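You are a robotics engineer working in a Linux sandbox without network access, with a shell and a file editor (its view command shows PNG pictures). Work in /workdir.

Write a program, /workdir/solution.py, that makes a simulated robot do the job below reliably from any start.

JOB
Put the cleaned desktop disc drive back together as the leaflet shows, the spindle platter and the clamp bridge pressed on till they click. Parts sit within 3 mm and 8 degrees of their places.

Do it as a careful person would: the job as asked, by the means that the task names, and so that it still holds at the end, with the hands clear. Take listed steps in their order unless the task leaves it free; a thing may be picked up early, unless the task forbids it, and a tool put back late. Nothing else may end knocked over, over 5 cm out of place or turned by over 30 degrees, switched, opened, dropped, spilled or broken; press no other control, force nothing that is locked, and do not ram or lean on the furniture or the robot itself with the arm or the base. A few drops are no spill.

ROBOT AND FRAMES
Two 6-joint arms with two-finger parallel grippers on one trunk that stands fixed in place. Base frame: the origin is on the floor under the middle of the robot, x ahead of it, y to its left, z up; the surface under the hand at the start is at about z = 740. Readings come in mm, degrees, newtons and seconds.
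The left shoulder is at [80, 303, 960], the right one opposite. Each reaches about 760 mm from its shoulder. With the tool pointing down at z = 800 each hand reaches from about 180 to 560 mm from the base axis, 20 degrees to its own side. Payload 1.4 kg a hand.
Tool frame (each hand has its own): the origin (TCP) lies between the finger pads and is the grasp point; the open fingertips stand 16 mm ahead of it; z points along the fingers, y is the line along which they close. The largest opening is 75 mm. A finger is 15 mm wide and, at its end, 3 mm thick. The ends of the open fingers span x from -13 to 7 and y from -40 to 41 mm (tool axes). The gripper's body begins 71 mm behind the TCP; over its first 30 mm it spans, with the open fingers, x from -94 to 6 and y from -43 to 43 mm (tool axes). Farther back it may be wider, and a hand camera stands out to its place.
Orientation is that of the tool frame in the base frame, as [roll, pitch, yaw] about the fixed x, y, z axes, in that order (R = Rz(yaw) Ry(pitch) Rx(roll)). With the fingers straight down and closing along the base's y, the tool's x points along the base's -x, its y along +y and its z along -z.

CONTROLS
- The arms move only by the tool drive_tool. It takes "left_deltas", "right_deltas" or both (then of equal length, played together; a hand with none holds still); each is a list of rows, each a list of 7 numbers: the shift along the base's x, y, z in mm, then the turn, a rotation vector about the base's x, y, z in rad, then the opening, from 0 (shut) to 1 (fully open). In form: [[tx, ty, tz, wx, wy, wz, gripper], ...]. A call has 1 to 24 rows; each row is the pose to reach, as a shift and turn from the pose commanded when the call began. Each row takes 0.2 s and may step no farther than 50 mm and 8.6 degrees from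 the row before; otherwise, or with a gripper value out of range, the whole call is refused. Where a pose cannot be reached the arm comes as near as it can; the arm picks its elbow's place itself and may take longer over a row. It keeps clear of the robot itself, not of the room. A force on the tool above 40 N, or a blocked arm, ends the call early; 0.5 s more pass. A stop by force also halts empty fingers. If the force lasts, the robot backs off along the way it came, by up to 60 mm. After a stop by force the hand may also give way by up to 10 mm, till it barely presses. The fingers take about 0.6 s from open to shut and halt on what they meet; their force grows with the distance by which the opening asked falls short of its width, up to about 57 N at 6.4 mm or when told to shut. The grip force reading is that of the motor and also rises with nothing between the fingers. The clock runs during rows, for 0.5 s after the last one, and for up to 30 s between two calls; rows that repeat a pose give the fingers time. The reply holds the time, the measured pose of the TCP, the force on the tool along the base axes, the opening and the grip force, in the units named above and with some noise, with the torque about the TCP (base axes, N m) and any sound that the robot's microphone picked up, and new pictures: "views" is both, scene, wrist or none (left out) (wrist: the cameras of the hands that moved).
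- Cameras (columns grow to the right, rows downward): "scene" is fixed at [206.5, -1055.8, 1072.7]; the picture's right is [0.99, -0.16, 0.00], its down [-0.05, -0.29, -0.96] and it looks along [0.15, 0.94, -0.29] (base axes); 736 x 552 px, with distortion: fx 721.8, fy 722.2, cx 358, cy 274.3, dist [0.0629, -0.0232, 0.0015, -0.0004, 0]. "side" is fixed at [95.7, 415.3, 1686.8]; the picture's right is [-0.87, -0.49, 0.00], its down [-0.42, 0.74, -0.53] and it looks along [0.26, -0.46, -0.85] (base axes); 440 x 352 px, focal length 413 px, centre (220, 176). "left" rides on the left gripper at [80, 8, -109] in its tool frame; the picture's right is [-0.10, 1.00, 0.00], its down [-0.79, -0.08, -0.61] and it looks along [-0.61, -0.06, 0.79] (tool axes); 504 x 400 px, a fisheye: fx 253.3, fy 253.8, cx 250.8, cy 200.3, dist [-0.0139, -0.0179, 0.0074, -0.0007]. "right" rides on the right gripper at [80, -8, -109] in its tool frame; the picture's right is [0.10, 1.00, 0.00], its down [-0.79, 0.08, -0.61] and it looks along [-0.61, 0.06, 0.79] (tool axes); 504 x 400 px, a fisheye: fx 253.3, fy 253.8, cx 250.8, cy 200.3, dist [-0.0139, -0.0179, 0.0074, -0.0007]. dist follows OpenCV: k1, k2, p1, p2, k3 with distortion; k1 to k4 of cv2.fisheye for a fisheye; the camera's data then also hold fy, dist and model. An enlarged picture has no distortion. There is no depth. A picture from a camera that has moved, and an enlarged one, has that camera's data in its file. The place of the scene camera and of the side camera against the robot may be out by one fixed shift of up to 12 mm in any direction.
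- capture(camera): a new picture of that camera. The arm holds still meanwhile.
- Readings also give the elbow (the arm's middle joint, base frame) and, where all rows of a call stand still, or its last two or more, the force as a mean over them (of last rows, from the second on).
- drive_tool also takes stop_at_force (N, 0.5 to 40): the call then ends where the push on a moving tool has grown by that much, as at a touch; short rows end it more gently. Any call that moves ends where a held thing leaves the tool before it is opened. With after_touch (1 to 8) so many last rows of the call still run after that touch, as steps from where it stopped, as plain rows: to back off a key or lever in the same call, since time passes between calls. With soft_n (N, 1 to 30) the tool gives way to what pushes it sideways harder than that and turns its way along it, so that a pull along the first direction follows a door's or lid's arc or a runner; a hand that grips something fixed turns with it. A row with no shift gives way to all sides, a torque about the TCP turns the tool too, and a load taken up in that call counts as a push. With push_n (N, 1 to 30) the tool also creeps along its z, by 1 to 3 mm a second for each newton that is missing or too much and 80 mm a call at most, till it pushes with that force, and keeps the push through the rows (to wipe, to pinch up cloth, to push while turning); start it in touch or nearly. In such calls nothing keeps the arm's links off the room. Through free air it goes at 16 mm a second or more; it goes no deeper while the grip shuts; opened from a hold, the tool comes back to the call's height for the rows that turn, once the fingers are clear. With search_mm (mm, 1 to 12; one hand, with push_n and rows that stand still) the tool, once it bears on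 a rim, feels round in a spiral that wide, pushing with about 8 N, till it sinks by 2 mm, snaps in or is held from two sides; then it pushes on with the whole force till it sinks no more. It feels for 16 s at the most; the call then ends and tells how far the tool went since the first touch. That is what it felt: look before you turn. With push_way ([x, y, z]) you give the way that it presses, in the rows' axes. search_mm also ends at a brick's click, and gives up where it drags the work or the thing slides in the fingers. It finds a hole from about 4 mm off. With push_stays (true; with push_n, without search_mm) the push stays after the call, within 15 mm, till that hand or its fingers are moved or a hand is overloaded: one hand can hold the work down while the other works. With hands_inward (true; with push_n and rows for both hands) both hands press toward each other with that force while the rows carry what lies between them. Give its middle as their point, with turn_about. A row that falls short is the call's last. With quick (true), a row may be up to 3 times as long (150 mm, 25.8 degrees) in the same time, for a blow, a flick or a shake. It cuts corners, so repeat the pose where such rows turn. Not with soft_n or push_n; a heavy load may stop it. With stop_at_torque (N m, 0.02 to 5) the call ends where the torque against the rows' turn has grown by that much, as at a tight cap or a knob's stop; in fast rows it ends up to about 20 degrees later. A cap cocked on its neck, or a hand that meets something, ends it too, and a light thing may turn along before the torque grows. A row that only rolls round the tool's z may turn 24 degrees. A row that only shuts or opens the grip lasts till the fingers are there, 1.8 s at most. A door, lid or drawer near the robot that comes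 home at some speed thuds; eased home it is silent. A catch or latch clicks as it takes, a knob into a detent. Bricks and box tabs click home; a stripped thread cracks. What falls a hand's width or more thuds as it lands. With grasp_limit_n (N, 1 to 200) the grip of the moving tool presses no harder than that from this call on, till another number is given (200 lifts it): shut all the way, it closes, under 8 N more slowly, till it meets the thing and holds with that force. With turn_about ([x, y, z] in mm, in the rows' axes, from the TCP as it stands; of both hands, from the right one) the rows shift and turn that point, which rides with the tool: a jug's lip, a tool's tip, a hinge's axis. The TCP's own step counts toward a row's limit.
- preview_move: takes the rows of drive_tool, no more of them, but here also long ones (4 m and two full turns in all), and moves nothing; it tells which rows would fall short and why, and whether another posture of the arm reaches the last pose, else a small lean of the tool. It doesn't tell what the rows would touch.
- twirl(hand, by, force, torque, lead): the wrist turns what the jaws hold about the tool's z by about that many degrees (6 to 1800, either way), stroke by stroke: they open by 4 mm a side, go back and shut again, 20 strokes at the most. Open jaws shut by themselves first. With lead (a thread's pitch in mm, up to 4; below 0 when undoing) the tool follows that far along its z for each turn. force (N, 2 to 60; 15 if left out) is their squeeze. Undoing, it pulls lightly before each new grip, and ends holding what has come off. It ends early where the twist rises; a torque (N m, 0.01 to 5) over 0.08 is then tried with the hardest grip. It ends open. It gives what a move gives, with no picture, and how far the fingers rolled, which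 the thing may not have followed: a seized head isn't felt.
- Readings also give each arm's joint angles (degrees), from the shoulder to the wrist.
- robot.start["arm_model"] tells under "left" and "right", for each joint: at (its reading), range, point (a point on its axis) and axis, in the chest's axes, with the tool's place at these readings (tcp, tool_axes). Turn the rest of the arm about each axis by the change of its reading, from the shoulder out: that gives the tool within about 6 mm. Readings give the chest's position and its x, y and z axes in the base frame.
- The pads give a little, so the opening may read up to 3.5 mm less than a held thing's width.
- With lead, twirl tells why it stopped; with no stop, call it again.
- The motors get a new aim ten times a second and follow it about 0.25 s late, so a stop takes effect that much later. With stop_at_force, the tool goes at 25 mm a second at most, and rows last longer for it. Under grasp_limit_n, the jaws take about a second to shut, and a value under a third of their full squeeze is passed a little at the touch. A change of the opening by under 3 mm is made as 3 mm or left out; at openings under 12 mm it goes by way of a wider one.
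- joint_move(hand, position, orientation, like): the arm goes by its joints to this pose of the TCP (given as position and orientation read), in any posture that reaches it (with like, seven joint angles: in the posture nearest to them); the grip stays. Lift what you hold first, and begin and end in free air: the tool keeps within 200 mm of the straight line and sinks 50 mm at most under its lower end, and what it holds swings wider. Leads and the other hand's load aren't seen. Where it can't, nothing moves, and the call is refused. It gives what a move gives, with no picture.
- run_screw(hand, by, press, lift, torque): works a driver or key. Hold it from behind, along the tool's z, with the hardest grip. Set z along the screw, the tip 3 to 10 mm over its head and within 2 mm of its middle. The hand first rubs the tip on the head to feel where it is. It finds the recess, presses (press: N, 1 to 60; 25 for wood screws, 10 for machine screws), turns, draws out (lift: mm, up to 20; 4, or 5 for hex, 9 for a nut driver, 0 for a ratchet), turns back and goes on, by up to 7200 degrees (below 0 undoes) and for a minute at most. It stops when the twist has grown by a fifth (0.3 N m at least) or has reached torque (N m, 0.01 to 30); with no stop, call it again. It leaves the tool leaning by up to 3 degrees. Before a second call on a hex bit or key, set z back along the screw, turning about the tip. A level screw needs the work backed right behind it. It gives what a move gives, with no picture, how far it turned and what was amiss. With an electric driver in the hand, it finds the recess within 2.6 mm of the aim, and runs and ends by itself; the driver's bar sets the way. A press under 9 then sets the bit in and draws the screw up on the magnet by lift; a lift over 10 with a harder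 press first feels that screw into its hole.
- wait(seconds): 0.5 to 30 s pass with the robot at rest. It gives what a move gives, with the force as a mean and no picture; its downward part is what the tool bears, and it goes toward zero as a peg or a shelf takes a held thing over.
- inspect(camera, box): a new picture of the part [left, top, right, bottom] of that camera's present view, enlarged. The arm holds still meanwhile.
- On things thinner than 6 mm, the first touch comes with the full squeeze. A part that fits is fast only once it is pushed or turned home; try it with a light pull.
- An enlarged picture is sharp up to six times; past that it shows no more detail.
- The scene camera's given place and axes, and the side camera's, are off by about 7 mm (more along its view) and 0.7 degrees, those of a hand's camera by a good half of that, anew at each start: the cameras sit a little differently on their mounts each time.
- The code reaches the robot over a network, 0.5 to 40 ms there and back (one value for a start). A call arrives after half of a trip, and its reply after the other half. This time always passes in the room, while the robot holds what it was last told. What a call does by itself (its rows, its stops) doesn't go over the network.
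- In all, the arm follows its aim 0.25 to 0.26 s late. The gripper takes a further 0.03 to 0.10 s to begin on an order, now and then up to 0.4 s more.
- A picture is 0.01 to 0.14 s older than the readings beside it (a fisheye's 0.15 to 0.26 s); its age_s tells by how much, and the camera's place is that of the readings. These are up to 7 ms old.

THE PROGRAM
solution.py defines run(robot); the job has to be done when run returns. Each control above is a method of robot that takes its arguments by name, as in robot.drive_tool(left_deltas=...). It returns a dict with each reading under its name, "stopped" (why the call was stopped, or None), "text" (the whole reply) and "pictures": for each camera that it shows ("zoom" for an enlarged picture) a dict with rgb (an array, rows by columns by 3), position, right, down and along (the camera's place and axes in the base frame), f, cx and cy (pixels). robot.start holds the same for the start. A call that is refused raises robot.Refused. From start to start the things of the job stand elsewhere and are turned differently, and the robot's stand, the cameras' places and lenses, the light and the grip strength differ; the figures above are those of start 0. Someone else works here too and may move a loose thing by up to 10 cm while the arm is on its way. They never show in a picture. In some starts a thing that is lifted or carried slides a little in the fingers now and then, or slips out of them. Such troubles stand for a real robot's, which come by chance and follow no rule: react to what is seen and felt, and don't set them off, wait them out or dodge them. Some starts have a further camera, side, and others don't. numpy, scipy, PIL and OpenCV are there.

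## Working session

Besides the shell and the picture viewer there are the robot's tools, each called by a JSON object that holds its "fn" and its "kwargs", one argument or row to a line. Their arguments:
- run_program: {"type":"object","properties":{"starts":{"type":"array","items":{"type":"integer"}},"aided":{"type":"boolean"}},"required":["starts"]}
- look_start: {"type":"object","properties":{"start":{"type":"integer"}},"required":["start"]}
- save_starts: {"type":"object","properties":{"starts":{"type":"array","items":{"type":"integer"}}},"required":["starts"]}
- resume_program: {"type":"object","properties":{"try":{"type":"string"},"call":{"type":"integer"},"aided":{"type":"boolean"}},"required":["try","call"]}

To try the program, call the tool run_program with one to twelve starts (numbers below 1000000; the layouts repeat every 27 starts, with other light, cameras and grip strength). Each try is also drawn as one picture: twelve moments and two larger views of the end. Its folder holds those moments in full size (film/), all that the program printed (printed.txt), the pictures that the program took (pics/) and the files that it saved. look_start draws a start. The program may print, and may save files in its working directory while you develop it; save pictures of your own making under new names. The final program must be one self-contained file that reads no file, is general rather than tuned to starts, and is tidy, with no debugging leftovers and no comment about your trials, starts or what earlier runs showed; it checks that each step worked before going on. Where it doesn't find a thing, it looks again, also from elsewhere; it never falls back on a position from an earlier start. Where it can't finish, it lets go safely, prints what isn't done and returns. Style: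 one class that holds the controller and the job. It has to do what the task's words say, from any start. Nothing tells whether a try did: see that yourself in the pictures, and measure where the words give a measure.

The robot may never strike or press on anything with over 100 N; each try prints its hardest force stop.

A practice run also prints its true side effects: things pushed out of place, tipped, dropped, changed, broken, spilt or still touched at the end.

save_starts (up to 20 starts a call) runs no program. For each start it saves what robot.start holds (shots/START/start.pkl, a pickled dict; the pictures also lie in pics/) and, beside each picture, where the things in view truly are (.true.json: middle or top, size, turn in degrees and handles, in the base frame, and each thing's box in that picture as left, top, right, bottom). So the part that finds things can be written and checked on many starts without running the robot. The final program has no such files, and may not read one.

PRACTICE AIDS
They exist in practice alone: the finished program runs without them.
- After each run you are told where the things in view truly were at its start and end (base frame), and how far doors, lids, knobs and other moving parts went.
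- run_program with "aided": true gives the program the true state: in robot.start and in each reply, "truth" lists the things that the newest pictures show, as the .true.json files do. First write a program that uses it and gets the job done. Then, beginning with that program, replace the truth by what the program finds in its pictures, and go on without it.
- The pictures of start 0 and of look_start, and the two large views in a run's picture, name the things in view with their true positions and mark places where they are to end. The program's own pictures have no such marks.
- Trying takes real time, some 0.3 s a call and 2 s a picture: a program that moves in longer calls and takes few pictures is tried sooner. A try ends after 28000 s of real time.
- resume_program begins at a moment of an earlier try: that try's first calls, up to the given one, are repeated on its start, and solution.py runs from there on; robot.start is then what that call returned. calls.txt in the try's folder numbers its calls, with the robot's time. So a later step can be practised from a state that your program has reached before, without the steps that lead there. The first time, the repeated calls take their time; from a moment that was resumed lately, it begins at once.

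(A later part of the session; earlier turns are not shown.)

{"fn": "run_program", "kwargs": {
  "starts": [21,3,26],
  "aided": true
}}

```text
start 21: the program ran to its end; ended at 529 s after 468 calls; force stops 0; side effects: none; picture: runs/018_start21/film.png
truly, at the start (base frame, mm): drive chassis middle [454.0, -10.0, 762.0], turned 94.0 degrees; controller board middle [550.0, -380.0, 753.0], turned -126.0 degrees; rubber damper middle [464.0, -364.0, 744.0], turned 13.0 degrees; rubber damper middle [313.0, -369.0, 744.0], turned 78.0 degrees; rubber damper middle [573.0, -79.0, 744.0], turned -46.0 degrees; rubber damper middle [618.0, -262.0, 744.0], turned -11.0 degrees; motor deck middle [416.0, -259.0, 754.0], turned -36.0 degrees; laser pickup middle [467.0, -439.0, 745.0], turned -93.0 degrees; large gear middle [549.0, -157.0, 747.0], turned 77.0 degrees; small gear middle [560.0, -480.0, 747.0], turned 136.0 degrees; medium gear middle [314.0, -46.0, 747.0], turned 176.0 degrees; disc loader middle [546.0, 171.0, 756.0], turned -83.0 degrees; clamp disc middle [619.0, -100.0, 746.0], turned -21.0 degrees; spindle platter middle [409.0, -450.0, 745.0], turned 133.0 degrees; clamp bridge middle [471.0, 293.0, 753.0], turned -7.0 degrees; antistatic pad middle [471.0, 293.0, 744.0], turned -97.0 degrees
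truly, at the end (base frame, mm): drive chassis middle [454.0, -10.0, 762.0], turned 94.0 degrees; controller board middle [434.0, -11.0, 748.0], turned 94.0 degrees; rubber damper middle [464.0, -364.0, 744.0], turned 13.0 degrees; rubber damper middle [313.0, -369.0, 744.0], turned 78.0 degrees; rubber damper middle [389.0, 23.0, 749.0], turned -56.0 degrees; rubber damper middle [625.0, -263.0, 744.0], turned -14.0 degrees; motor deck middle [436.0, -11.0, 760.0], turned 94.0 degrees; laser pickup middle [419.0, -12.0, 759.0], turned 94.0 degrees; large gear middle [515.0, -37.0, 751.0], turned 95.0 degrees; small gear middle [512.0, -7.0, 751.0], turned -153.0 degrees; medium gear middle [510.0, 18.0, 751.0], turned -157.0 degrees; disc loader middle [462.0, -9.0, 771.0], turned 94.0 degrees; clamp disc middle [461.0, -9.0, 782.0], turned -13.0 degrees; spindle platter middle [463.0, -9.0, 768.0], turned -158.0 degrees; clamp bridge middle [462.0, -9.0, 782.0], turned -86.0 degrees; antistatic pad middle [472.0, 293.0, 744.0], turned -97.0 degrees
  seated board [ 0.1 -0.1  0.7] [ 0.   0.4 -0.1] t=44
SETBACK the damper is not in the hand
SETBACK the damper is not in the hand
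SETBACK the damper is not in the hand
SETBACK the damper is not in the hand
SETBACK the damper is not in the hand
  seated damper [ 0.2 -1.5 -1.2] [   0.2   -0.2 -145.4] t=137
SETBACK the damper is not in the hand
SETBACK the damper is not in the hand
SETBACK the damper is not in the hand
SETBACK the damper is not in the hand
SETBACK the damper is not in the hand
SETBACK the damper is not in the hand
  seated yellow gear [-0.1 -0.1  0.1] [ -0.    0.2 106.7] t=250
  seated red gear [-0.5  0.4  1.2] [  0.4  -0.1 119.5] t=284
  seated white gear [0.1 0.1 0.6] [-0.1 -0.  -0.5] t=308
  seated deck [-0.1  0.1 -0.6] [ 0.7  0.  -0.1] t=337
  seated platter [ 0.3 -0.9 -0.7] [  0.3  -0.6 107.9] t=371
  seated pickup [ 0.8 -0.9 -0.9] [ 0.1  0.8 -0.1] t=402
  seated loader [ 0.6 -3.7  3.3] [-1.  -0.2  0.2] t=459
  seated bridge [0.  0.3 1.6] [ 0.3 -0.2 -0.2] t=489
  seated clamp [-0.2 -0.3 -0.6] [-0.6  0.2 71.9] t=524

start 3: the program ran to its end; ended at 380 s after 366 calls; force stops 0; side effects: none; picture: runs/018_start3/film.png
truly, at the start (base frame, mm): drive chassis middle [464.0, 74.0, 762.0], turned -95.0 degrees; controller board middle [551.0, -214.0, 753.0], turned -77.0 degrees; rubber damper middle [579.0, 74.0, 744.0], turned -55.0 degrees; rubber damper middle [456.0, -291.0, 744.0], turned 45.0 degrees; rubber damper middle [302.0, 74.0, 744.0], turned -43.0 degrees; rubber damper middle [543.0, -397.0, 744.0], turned -41.0 degrees; motor deck middle [385.0, -384.0, 748.0], turned 142.0 degrees; laser pickup middle [388.0, -225.0, 745.0], turned 97.0 degrees; large gear middle [531.0, -62.0, 747.0], turned 45.0 degrees; small gear middle [320.0, -120.0, 747.0], turned 47.0 degrees; medium gear middle [470.0, -231.0, 747.0], turned 41.0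 degrees; disc loader middle [484.0, 280.0, 756.0], turned -86.0 degrees; clamp disc middle [312.0, 306.0, 746.0], turned -67.0 degrees; spindle platter middle [648.0, -289.0, 745.0], turned 32.0 degrees; clamp bridge middle [501.0, 413.0, 753.0], turned -7.0 degrees; antistatic pad middle [551.0, -214.0, 744.0], turned -77.0 degrees
truly, at the end (base frame, mm): drive chassis middle [465.0, 75.0, 762.0], turned -95.0 degrees; controller board middle [485.0, 74.0, 748.0], turned -95.0 degrees; rubber damper middle [456.0, -291.0, 744.0], turned 45.0 degrees; rubber damper middle [302.0, 74.0, 744.0], turned -43.0 degrees; rubber damper middle [543.0, -397.0, 744.0], turned -41.0 degrees; motor deck middle [483.0, 73.0, 760.0], turned -95.0 degrees; laser pickup middle [502.0, 71.0, 759.0], turned -94.0 degrees; large gear middle [409.0, 111.0, 751.0], turned 74.0 degrees; small gear middle [407.0, 82.0, 751.0], turned 82.0 degrees; medium gear middle [405.0, 55.0, 751.0], turned 76.0 degrees; disc loader middle [460.0, 74.0, 769.0], turned -95.0 degrees; clamp disc middle [456.0, 75.0, 781.0], turned -83.0 degrees; spindle platter middle [456.0, 75.0, 768.0], turned 75.0 degrees; clamp bridge middle [457.0, 75.0, 781.0], turned -95.0 degrees; antistatic pad middle [501.0, 412.0, 744.0], turned -97.0 degrees; antistatic pad middle [488.0, 280.0, 747.0], turned -86.0 degrees
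  seated board [-0.5  0.1  0.4] [-0.4  0.  -0.3] t=32
SETBACK the damper is not where it was
SETBACK the damper is not where it was
SETBACK the damper is not where it was
SETBACK the damper is not where it was
SETBACK the damper is not where it was
SETBACK the damper is not where it was
SETBACK the damper is not where it was
SETBACK the damper is not where it was
SETBACK the damper is not where it was
SETBACK the damper is not where it was
SETBACK the damper is not where it was
SETBACK the damper is not where it was
  seated yellow gear [0.4 0.2 0.7] [  0.    0.2 167.3] t=117
SETBACK the red gear is not where it was
  seated red gear [0.4 0.1 0.6] [   0.2   -0.3 -179.3] t=142
  seated white gear [-0.1 -0.3  0.2] [  0.2  -0.  167.7] t=169
  seated deck [-0.1  0.  -0.4] [0.4 0.1 0. ] t=201
  seated platter [-0.3  0.   0.6] [ -0.1  -0.  167.5] t=244
  seated pickup [-0.4  0.3 -0.4] [ 0.3 -0.2  0.2] t=281
  seated loader [ 0.7 -1.2  0.8] [ 0.4 -0.3  0. ] t=315
  seated bridge [-0.2 -0.3 -0. ] [ 0.4 -0.8  0. ] t=349
  seated clamp [ 0.4 -0.2  0.1] [ 0.1  0.2 12.1] t=375

start 26: the program ran to its end; ended at 532 s after 459 calls; force stops 1, the hardest at 40 N; side effects: none; picture: runs/018_start26/film.png
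truly, at the start (base frame, mm): drive chassis middle [461.0, 25.0, 762.0], turned 100.0 degrees; controller board middle [538.0, -316.0, 753.0], turned -99.0 degrees; rubber damper middle [259.0, -220.0, 744.0], turned -137.0 degrees; rubber damper middle [343.0, 24.0, 744.0], turned 94.0 degrees; rubber damper middle [307.0, -63.0, 744.0], turned -99.0 degrees; rubber damper middle [306.0, -488.0, 744.0], turned -45.0 degrees; motor deck middle [461.0, -198.0, 758.0], turned -156.0 degrees; laser pickup middle [422.0, -310.0, 745.0], turned 94.0 degrees; large gear middle [359.0, -201.0, 747.0], turned -87.0 degrees; small gear middle [323.0, -360.0, 747.0], turned 41.0 degrees; medium gear middle [576.0, -162.0, 747.0], turned 106.0 degrees; disc loader middle [456.0, 215.0, 756.0], turned -87.0 degrees; clamp disc middle [251.0, 47.0, 746.0], turned 107.0 degrees; spindle platter middle [524.0, -100.0, 745.0], turned -144.0 degrees; clamp bridge middle [526.0, 359.0, 753.0], turned -18.0 degrees; antistatic pad middle [493.0, -185.0, 745.0], turned -90.0 degrees
truly, at the end (base frame, mm): drive chassis middle [461.0, 25.0, 762.0], turned 100.0 degrees; controller board middle [441.0, 21.0, 748.0], turned 100.0 degrees; rubber damper middle [259.0, -220.0, 744.0], turned -137.0 degrees; rubber damper middle [342.0, 6.0, 744.0], turned 164.0 degrees; rubber damper middle [307.0, -63.0, 744.0], turned -99.0 degrees; rubber damper middle [306.0, -488.0, 744.0], turned -45.0 degrees; motor deck middle [443.0, 22.0, 760.0], turned 99.0 degrees; laser pickup middle [425.0, 19.0, 759.0], turned 99.0 degrees; large gear middle [524.0, 3.0, 751.0], turned -69.0 degrees; small gear middle [519.0, 33.0, 751.0], turned 42.0 degrees; medium gear middle [515.0, 58.0,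 751.0], turned 124.0 degrees; disc loader middle [465.0, 25.0, 769.0], turned 99.0 degrees; clamp disc middle [469.0, 25.0, 782.0], turned 160.0 degrees; spindle platter middle [470.0, 26.0, 768.0], turned -128.0 degrees; clamp bridge middle [469.0, 26.0, 782.0], turned -81.0 degrees; antistatic pad middle [527.0, 360.0, 744.0], turned -108.0 degrees
  seated board [ 0.2 -0.6  0.7] [ 0.   0.4 -0. ] t=44
SETBACK the damper is not in the hand
SETBACK the damper is not in the hand
SETBACK the damper is not in the hand
SETBACK the left arm was stopped (stopped in row 7 (left hand): the held thing left the tool; the commanded pose is now the measured one)
SETBACK the damper is not in the hand
SETBACK the damper is not in the hand
SETBACK the damper is not in the hand
SETBACK the damper is not in the hand
SETBACK the damper is not in the hand
SETBACK the damper is not in the hand
SETBACK the damper is not in the hand
SETBACK the damper is not in the hand
  seated yellow gear [-0.1 -0.   0.6] [-0.1  0.  21.4] t=274
  seated red gear [ 0.3 -0.4 -0.2] [ -0.1   0.1 -35.1] t=303
  seated white gear [-0.  -0.   0.5] [  -0.1   -0.  -166.9] t=339
  seated deck [-0.1 -0.2 -0.4] [-0.1 -0.1  0. ] t=367
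  seated platter [ 0.  -0.8  0.1] [ -0.    0.2 132.1] t=397
  seated pickup [ 0.5 -1.  -0.7] [ 0.5 -0.1  0.1] t=423
  seated loader [ 0.4 -0.4  1.1] [ 0.  -0.1 -0.2] t=462
  seated bridge [-0.1 -0.   1.2] [ 0.5 -0.7  0.1] t=503
  seated clamp [ 1.1 -0.3  0.1] [  -0.2    0.5 -120.1] t=527
```

```bash
cd /workdir; sed -n 1,75p runs/018_start21/log.txt | cut -c1-170; grep -A32 "== deck" runs/018_start21/log.txt | head -0; echo; sed -n '/== deck/,$p' runs/018_start21/log.txt | grep -v "^   f" | cut -c1-200
```

```text
   f001 l fingers m=0.85 n=119 s=1.4 [-0.  -1.7  3.4] [-0.3  0.3 -0.4]
   f002 l bridge m=0.98 n=234 s=1.1 [ -8.3 -10.5  -8.6] [-2.1  1.6 -1.3]
   f003 l loader m=0.95 n=123 s=3.0 [-1.2 -4.9  0.4] [-0.5  0.8 -0.6]
   f004 l chassis m=0.87 n=649 s=1.9 [-1.3 -2.2  0.1] [0.2 0.  0.7]
   f005 r fingers m=0.99 n=119 s=1.4 [-1.7 -4.1  2.3] [0.  0.2 0.5]
   f006 r board m=0.45 n=28 s=4.4 [35.2 -8.4 15.3] [ 0.9  2.6 -3.7] REJECT
   f007 r loader none
   f008 r deck m=0.92 n=117 s=1.0 [ 22.3 -10.3   1.3] [ 3.1 -4.5 -2.8]
   f009 r chassis m=0.88 n=421 s=0.6 [-0.3 -6.5  1.8] [ 0.6 -0.9 -1.3]
== board 0 right tilt 0 w 14 cost 2.2 t=0 real 9
   ! None ["right joints allow a turn about the tool's z of: [30.0, -200.0]"]
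   ! None ["right joints allow a turn about the tool's z of: [0.0, -70.0]"]
   f010 r board m=1.00 n=333 s=2.4 [-4.8 -6.8 -1.7] [-0.5  1.7 -0.2]
   ! None ["right joints allow a turn about the tool's z of: [0.0, -100.0]"]
   f011 r board m=0.99 n=450 s=1.2 [ 0.4 -0.3 -0.7] [ 0.   0.5 -0. ]
   ! None ["right joints allow a turn about the tool's z of: [0.0, -110.0]"]
   ! None ["right joints allow a turn about the tool's z of: [0.0, -100.0]"]
   ! None ["right joints allow a turn about the tool's z of: [0.0, -240.0]"]
   ! None ["right joints allow a turn about the tool's z of: [0.0, -240.0]"]
   ! None ["right joints allow a turn about the tool's z of: [0.0, -90.0]"]
   f012 r board m=0.99 n=406 s=1.0 [ 0.1 -1.6 -0.2] [-0.  -0.2  0.1]
  pick 13.1 28.0 [-1.1  0.  -0.2] [ 0.2 -0.1  0.1]
   ! None ["right joints allow a turn about the tool's z of: [80.0, -160.0]"]
   ! None ["right joints allow a turn about the tool's z of: [160.0, -70.0]"]
   ! None ["right joints allow a turn about the tool's z of: [170.0, -60.0]"]
   f013 r board m=0.99 n=417 s=0.8 [-0.  -0.  -0.1] [ 0.2 -0.2  0. ]
   f014 r chassis m=0.93 n=1015 s=2.0 [0.7 1.3 2.2] [-0.  -0.8 -1.2]
   ! None ["right joints allow a turn about the tool's z of: [170.0, -60.0]"]
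   f015 r board m=0.98 n=417 s=0.3 [ 0.  -0.  -0.1] [0.  0.1 0. ]
   f016 r chassis m=0.93 n=764 s=1.2 [-0.4 -0.7  0.6] [-0.1 -0.1 -0.2]
   ! None ["right joints allow a turn about the tool's z of: [170.0, -60.0]"]
  entry [ 0.6 -0.2 10.4] 8.1
   ! None ["right joints allow a turn about the tool's z of: [170.0, -60.0]"]
  plunge [1.3 0.8 7.5] [0.2, 0.1, 2.5]
   f017 r board m=0.98 n=416 s=0.3 [ 0.1 -0.  -0.1] [-0.   0.1  0. ]
   f018 r chassis m=0.93 n=785 s=1.4 [ 0.7  0.4 -0.6] [ 0.  -0.1 -0.1]
  seen   [1.8 1.9 8.4] [ 1.8 -1.9  8.4] [-0.5 -0.2 -0. ]
   ! None ["right joints allow a turn about the tool's z of: [170.0, -60.0]"]
   f019 r board m=0.98 n=416 s=0.3 [ 0.  -0.  -0.1] [-0.   0.1  0. ]
   f020 r chassis m=0.93 n=747 s=1.9 [-0.7 -0.3  0.9] [-0. -0. -0.]
   ! None ["right joints allow a turn about the tool's z of: [170.0, -60.0]"]
   ! None ["right joints allow a turn about the tool's z of: [170.0, -60.0]"]
  entry [ 0.2 -0.4 10. ] 8.1
   ! None ["right joints allow a turn about the tool's z of: [170.0, -60.0]"]
  plunge [-0.7 -0.7  2.9] [-0.4, 0.8, -0.2]
   f021 r board m=0.99 n=416 s=0.4 [ 0.1 -0.  -0.1] [ 0.   0.1 -0. ]
   f022 r chassis m=0.92 n=717 s=0.9 [ 0.2  0.1 -0.6] [ 0. -0. -0.]
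  seen   [-0.2  0.2  3.5] [0.3 0.2 3.5] [ 0.1  0.  -0.1]
   ! None ["right joints allow a turn about the tool's z of: [170.0, -60.0]"]
  down [-0.3 -0.3  0.5] [0.8, 0.8, 2.2]
   ! None ["right joints allow a turn about the tool's z of: [170.0, -60.0]"]
   ! None ["right joints allow a turn about the tool's z of: [170.0, -60.0]"]
   f023 r chassis m=0.94 n=999 s=0.8 [0.1 0.3 0.7] [ 0.1 -0.  -0.1]
   f024 r board m=1.00 n=430 s=0.6 [ 0.4 -0.4  0.2] [-0.1  0.4 -0.1]
  seated board [ 0.1 -0.1  0.7] [ 0.   0.4 -0.1] t=44
== damper 0 right tilt 20 w 13 cost 1.3 t=44 real 60
   ! None ["right joints allow a turn about the tool's z of: [110.0, -120.0]"]
   f025 r damper m=0.98 n=174 s=0.7 [ 0.5 -0.2 -0. ] [ 0.2  0.4 -0. ]
   ! None ["right joints allow a turn about the tool's z of: [110.0, -120.0]"]
   f026 r damper m=0.96 n=189 s=1.1 [-0.3  0.9 -0.7] [ 0.3  0.2 -0. ]
   ! None ["right joints allow a turn about the tool's z of: [110.0, -120.0]"]
   ! None ["right joints allow a turn about the tool's z of: [110.0, -120.0]"]
   ! None ["right joints allow a turn about the tool's z of: [110.0, -120.0]"]
   ! None ["right joints allow a turn about the tool's z of: [110.0, -120.0]"]
   ! None ["right joints allow a turn about the tool's z of: [110.0, -120.0]"]
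   f027 r damper m=0.46 n=140 s=0.9 [ 0.5 -0.9  0.3] [ 0.3  0.5 -0.3] REJECT
SETBACK the damper is not in the hand
   ! None ["right joints allow a turn about the tool's z of: [110.0, -120.0]"]
   ! None ["right joints allow a turn about the tool's z of: [110.0, -120.0]"]
refound {'name': 'rubber damper', 'centre': [574.0, -79.0, 744.0], 'size': [13.0, 12.0, 9.0], 'yaw': -50.0, 'tilt': 0, 'foot_top_z': [740.0, 749.0]}
== damper 0 right tilt 28 w 13 cost 1.4 t=60 real 75
   ! None ["right joints allow a turn about the tool's z of: [120.0, -120.0]"]
   f028 r damper m=0.97 n=175 s=0.8 [0.2 1.5 0.7] [ 0.5  0.3 -0. ]
   ! None ["right joints allow a turn about the tool's z of: [120.0, -120.0]"]
   f029 r damper m=0.96 n=196 s=1.3 [ 0.2 -0.5 -0.8] [ 0.3  0.2 -0. ]

== deck 0 right tilt 10 w 26 cost 1.0 t=308 real 325
   ! None ["right joints allow a turn about the tool's z of: [10.0, -230.0]"]
   ! None ["right joints allow a turn about the tool's z of: [10.0, -230.0]"]
   ! None ["right joints allow a turn about the tool's z of: [10.0, -230.0]"]
   ! None ["right joints allow a turn about the tool's z of: [10.0, -230.0]"]
   ! None ["right joints allow a turn about the tool's z of: [10.0, -230.0]"]
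   ! None ["right joints allow a turn about the tool's z of: [10.0, -230.0]"]
   ! None ["right joints allow a turn about the tool's z of: [10.0, -230.0]"]
  pick 24.8 57.3 [-0.1  0.5 -0. ] [ 0.   0.  -0.2]
   ! None ["right joints allow a turn about the tool's z of: [110.0, -130.0]"]
   ! None ["right joints allow a turn about the tool's z of: [110.0, -130.0]"]
   ! None ["right joints allow a turn about the tool's z of: [110.0, -130.0]"]
   ! None ["right joints allow a turn about the tool's z of: [110.0, -130.0]"]
  entry [ 0.2 -0.3 11.4] 8.7
   ! None ["right joints allow a turn about the tool's z of: [110.0, -130.0]"]
  plunge [-0.6 -0.7  2.1] [-1.5, 0.0, -0.6]
  seen   [-0.2 -0.1  3. ] [-0.1  0.3  3. ] [-0.1 -0.  -0.1]
   ! None ["right joints allow a turn about the tool's z of: [110.0, -130.0]"]
  down [-0.4 -0.1  0.1] [0.0, 0.2, -1.2]
   ! None ["right joints allow a turn about the tool's z of: [110.0, -130.0]"]
   ! None ["right joints allow a turn about the tool's z of: [110.0, -130.0]"]
  seated deck [-0.1  0.1 -0.6] [ 0.7  0.  -0.1] t=337
== platter 0 right tilt 10 w 28 cost 0.0 t=337 real 359
   ! None ["right joints allow a turn about the tool's z of: [110.0, -130.0]"]
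   ! None ["right joints allow a turn about the tool's z of: [110.0, -130.0]"]
   ! None ["right joints allow a turn about the tool's z of: [110.0, -130.0]"]
   ! None ["right joints allow a turn about the tool's z of: [110.0, -130.0]"]
   ! None ["right joints allow a turn about the tool's z of: [110.0, -130.0]"]
   ! None ["right joints allow a turn about the tool's z of: [110.0, -130.0]"]
  pick 26.7 56.9 [-1.2 -0.3  0.4] [ 0.   0.2 -0.2]
   ! None ["right joints allow a turn about the tool's z of: [120.0, -120.0]"]
   ! None ["right joints allow a turn about the tool's z of: [120.0, -120.0]"]
   ! None ["right joints allow a turn about the tool's z of: [120.0, -120.0]"]
  entry [0.1 0.1 8.6] 6.7
   ! None ["right joints allow a turn about the tool's z of: [120.0, -120.0]"]
  plunge [-0.2 -0.6  0.7] [0.0, -0.5, 0.8]
  seen   [ 0.3 -0.4  1.3] [-0.4 -0.2  1.3] [  0.    0.2 107.6]
   ! None ["right joints allow a turn about the tool's z of: [120.0, -120.0]"]
  down [ 0.8  0.3 -0.2] [2.2, 0.5, 2.1]
   ! None ["right joints allow a turn about the tool's z of: [120.0, -120.0]"]
  press 8 [ 1.4  0.6 -1.6] [-0.1, 0.3, 2.5]
   ! None ["right joints allow a turn about the tool's z of: [120.0, -120.0]"]
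  press 16 [ 2.1  1.1 -3.4] [-0.4, -0.4, 3.8]
   ! None ["right joints allow a turn about the tool's z of: [120.0, -120.0]"]
  press 24 [ 2.8  1.6 -4.1] [-0.3, -0.2, 7.3]
   ! None ["right joints allow a turn about the tool's z of: [120.0, -120.0]"]
  press 32 [ 3.   1.7 -4.5] [-0.6, 0.1, 10.4]
   ! None ["right joints allow a turn about the tool's z of: [120.0, -120.0]"]
  press 40 [ 3.   1.7 -5.4] [-0.3, -1.5, 12.9]
   ! None ["right joints allow a turn about the tool's z of: [120.0, -120.0]"]
  eased [ 1.2  1.  -0.4]
   ! None ["right joints allow a turn about the tool's z of: [120.0, -120.0]"]
   ! None ["right joints allow a turn about the tool's z of: [120.0, -120.0]"]
  seated platter [ 0.3 -0.9 -0.7] [  0.3  -0.6 107.9] t=371
== pickup 0 right tilt 0 w 22 cost 1.2 t=371 real 399
   ! None ["right joints allow a turn about the tool's z of: [40.0, -190.0]"]
   ! None ["right joints allow a turn about the tool's z of: [40.0, -190.0]"]
   ! None ["right joints allow a turn about the tool's z of: [40.0, -190.0]"]
   ! None ["right joints allow a turn about the tool's z of: [40.0, -190.0]"]
   ! None ["right joints allow a turn about the tool's z of: [40.0, -190.0]"]
   ! None ["right joints allow a turn about the tool's z of: [40.0, -190.0]"]
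  pick 21.4 26.7 [ 1. -0.  1.] [-0.2 -0.   0.3]
   ! None ["right joints allow a turn about the tool's z of: [130.0, -110.0]"]
   ! None ["right joints allow a turn about the tool's z of: [170.0, -70.0]"]
   ! None ["right joints allow a turn about the tool's z of: [170.0, -70.0]"]
   ! None ["right joints allow a turn about the tool's z of: [170.0, -70.0]"]
  entry [-0.7 -0.3  7.3] 4
   ! None ["right joints allow a turn about the tool's z of: [170.0, -70.0]"]
  plunge [ 0.4  0.5 -1. ] [-0.3, 0.6, 0.3]
  seen   [ 0.8  1.  -0.9] [ 1.  -0.9 -0.9] [-0.1  0.1 -0.2]
   ! None ["right joints allow a turn about the tool's z of: [170.0, -70.0]"]
  down [ 0.6  0.4 -0.5] [1.0, 0.1, 1.3]
   ! None ["right joints allow a turn about the tool's z of: [170.0, -70.0]"]
   ! None ["right joints allow a turn about the tool's z of: [170.0, -70.0]"]
  seated pickup [ 0.8 -0.9 -0.9] [ 0.1  0.8 -0.1] t=402
relay loader left 0 [310. 175. 740.] 0.9
   ! None ["right joints allow a turn about the tool's z of: [130.0, -120.0]"]
   ! None ["right joints allow a turn about the tool's z of: [130.0, -120.0]"]
   ! None ["left joints allow a turn about the tool's z of: [50.0, -190.0]"]
   ! None ["left joints allow a turn about the tool's z of: [50.0, -190.0]"]
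   ! None ["left joints allow a turn about the tool's z of: [50.0, -190.0]"]
   ! None ["left joints allow a turn about the tool's z of: [50.0, -190.0]"]
   ! None ["left joints allow a turn about the tool's z of: [50.0, -190.0]"]
   ! None ["left joints allow a turn about the tool's z of: [50.0, -190.0]"]
   ! None ["left joints allow a turn about the tool's z of: [50.0, -190.0]"]
  pick 54.1
   ! None ["left joints allow a turn about the tool's z of: [180.0, -60.0]"]
   ! None ["left joints allow a turn about the tool's z of: [180.0, -60.0]"]
   ! None ["left joints allow a turn about the tool's z of: [180.0, -60.0]"]
   ! None ["left joints allow a turn about the tool's z of: [180.0, -60.0]"]
   ! None ["left joints allow a turn about the tool's z of: [180.0, -60.0]"]
   ! None ["left joints allow a turn about the tool's z of: [180.0, -60.0]"]
== loader 0 left tilt 0 w 38.2 cost 0.6 t=434 real 457
   ! None ["left joints allow a turn about the tool's z of: [70.0, -170.0]"]
   ! None ["left joints allow a turn about the tool's z of: [70.0, -170.0]"]
   ! None ["left joints allow a turn about the tool's z of: [70.0, -170.0]"]
   ! None ["left joints allow a turn about the tool's z of: [70.0, -170.0]"]
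   ! None ["left joints allow a turn about the tool's z of: [70.0, -170.0]"]
   ! None ["left joints allow a turn about the tool's z of: [70.0, -170.0]"]
  pick 37.2 57.3 [ 0.1 -3.3  0.7] [-0.4  0.3 -0.1]
   ! None ["left joints allow a turn about the tool's z of: [160.0, -80.0]"]
   ! None ["left joints allow a turn about the tool's z of: [160.0, -80.0]"]
   ! None ["left joints allow a turn about the tool's z of: [160.0, -80.0]"]
  entry [ 0.9  0.2 13.7] 10.5
   ! None ["left joints allow a turn about the tool's z of: [160.0, -80.0]"]
  plunge [ 1.7 -1.   5.7] [1.1, -0.7, 0.8]
  seen   [ 1.6 -1.1  5.4] [-1.2 -1.5  5.4] [-0.4  0.2 -0.1]
   ! None ["left joints allow a turn about the tool's z of: [160.0, -80.0]"]
  down [ 2.1 -1.3  4.3] [0.0, -0.7, 2.2]
   ! None ["left joints allow a turn about the tool's z of: [160.0, -80.0]"]
   ! None ["left joints allow a turn about the tool's z of: [160.0, -80.0]"]
  seated loader [ 0.6 -3.7  3.3] [-1.  -0.2  0.2] t=459
== bridge 0 left tilt 20 w 40 cost 0.4 t=459 real 484
   ! None ["left joints allow a turn about the tool's z of: [110.0, -130.0]"]
   ! None ["left joints allow a turn about the tool's z of: [110.0, -130.0]"]
   ! None ["left joints allow a turn about the tool's z of: [110.0, -130.0]"]
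   ! None ["left joints allow a turn about the tool's z of: [110.0, -130.0]"]
   ! None ["left joints allow a turn about the tool's z of: [110.0, -130.0]"]
  pick 39.4 57.2 [0.9 0.1 1.4] [-0.  -0.1  0.1]
   ! None ["left joints allow a turn about the tool's z of: [60.0, -170.0]"]
   ! None ["left joints allow a turn about the tool's z of: [60.0, -170.0]"]
  entry [-0.1  0.4  9.8] 7.2
   ! None ["left joints allow a turn about the tool's z of: [60.0, -170.0]"]
  plunge [ 0.7 -0.4  2.8] [-0.1, 0.2, 0.4]
  seen   [ 0.2 -0.4  1.8] [0.4 0.2 1.8] [-0.  -0.1 -0. ]
   ! None ["left joints allow a turn about the tool's z of: [60.0, -170.0]"]
  down [ 0.5 -0.7  2.4] [0.5, -0.6, 2.3]
   ! None ["left joints allow a turn about the tool's z of: [60.0, -170.0]"]
  press 8 [ 0.4 -0.7  2. ] [1.4, -0.8, 5.0]
   ! None ["left joints allow a turn about the tool's z of: [60.0, -170.0]"]
  press 16 [ 0.4 -0.7  1.4] [-1.7, 1.5, 5.0]
   ! None ["left joints allow a turn about the tool's z of: [60.0, -170.0]"]
  press 24 [ 0.4 -0.7  0.9] [-1.1, 2.1, 9.1]
   ! None ["left joints allow a turn about the tool's z of: [60.0, -170.0]"]
  press 32 [ 0.6 -0.8  0.5] [-1.4, 1.8, 10.7]
   ! None ["left joints allow a turn about the tool's z of: [60.0, -170.0]"]
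  press 40 [ 0.6 -0.9  0.1] [-1.8, 2.2, 14.2]
   ! None ["left joints allow a turn about the tool's z of: [60.0, -170.0]"]
  eased [ 0.5 -0.6  2.4]
   ! None ["left joints allow a turn about the tool's z of: [60.0, -170.0]"]
   ! None ["left joints allow a turn about the tool's z of: [60.0, -170.0]"]
  seated bridge [0.  0.3 1.6] [ 0.3 -0.2 -0.2] t=489
== clamp 0 right tilt 28 w 33 cost 0.7 t=489 real 524
   ! None ["left joints allow a turn about the tool's z of: [110.0, -130.0]"]
   ! None ["left joints allow a turn about the tool's z of: [110.0, -130.0]"]
   ! None ["right joints allow a turn about the tool's z of: [120.0, -120.0]"]
   ! None ["right joints allow a turn about the tool's z of: [120.0, -120.0]"]
   ! None ["right joints allow a turn about the tool's z of: [120.0, -120.0]"]
   ! None ["right joints allow a turn about the tool's z of: [120.0, -120.0]"]
   ! None ["right joints allow a turn about the tool's z of: [120.0, -120.0]"]
   ! None ["right joints allow a turn about the tool's z of: [120.0, -120.0]"]
   ! None ["right joints allow a turn about the tool's z of: [120.0, -120.0]"]
   ! None ["right joints allow a turn about the tool's z of: [120.0, -120.0]"]
   ! None ["right joints allow a turn about the tool's z of: [120.0, -120.0]"]
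   ! None ["right joints allow a turn about the tool's z of: [120.0, -120.0]"]
  pick 31.6 27.9 [ 0.6  0.3 -0.6] [-0.6 -0.6 -0.1]
   ! None ["right joints allow a turn about the tool's z of: [110.0, -130.0]"]
   ! None ["right joints allow a turn about the tool's z of: [110.0, -130.0]"]
   ! None ["right joints allow a turn about the tool's z of: [110.0, -130.0]"]
  entry [ 0.2 -0.7  7.9] 6
   ! None ["right joints allow a turn about the tool's z of: [110.0, -130.0]"]
  plunge [-0.2  0.2 -0.9] [-0.3, -0.2, 0.0]
  seen   [ 0.2  0.  -0.5] [ 0.   0.2 -0.5] [ 0.1  0.1 71.9]
   ! None ["right joints allow a turn about the tool's z of: [110.0, -130.0]"]
  down [ 0.7  0.6 -0.8] [-1.6, -0.7, 0.4]
   ! None ["right joints allow a turn about the tool's z of: [110.0, -130.0]"]
   ! None ["right joints allow a turn about the tool's z of: [110.0, -130.0]"]
  seated clamp [-0.2 -0.3 -0.6] [-0.6  0.2 71.9] t=524
   ! None ["right joints allow a turn about the tool's z of: [130.0, -120.0]"]
```

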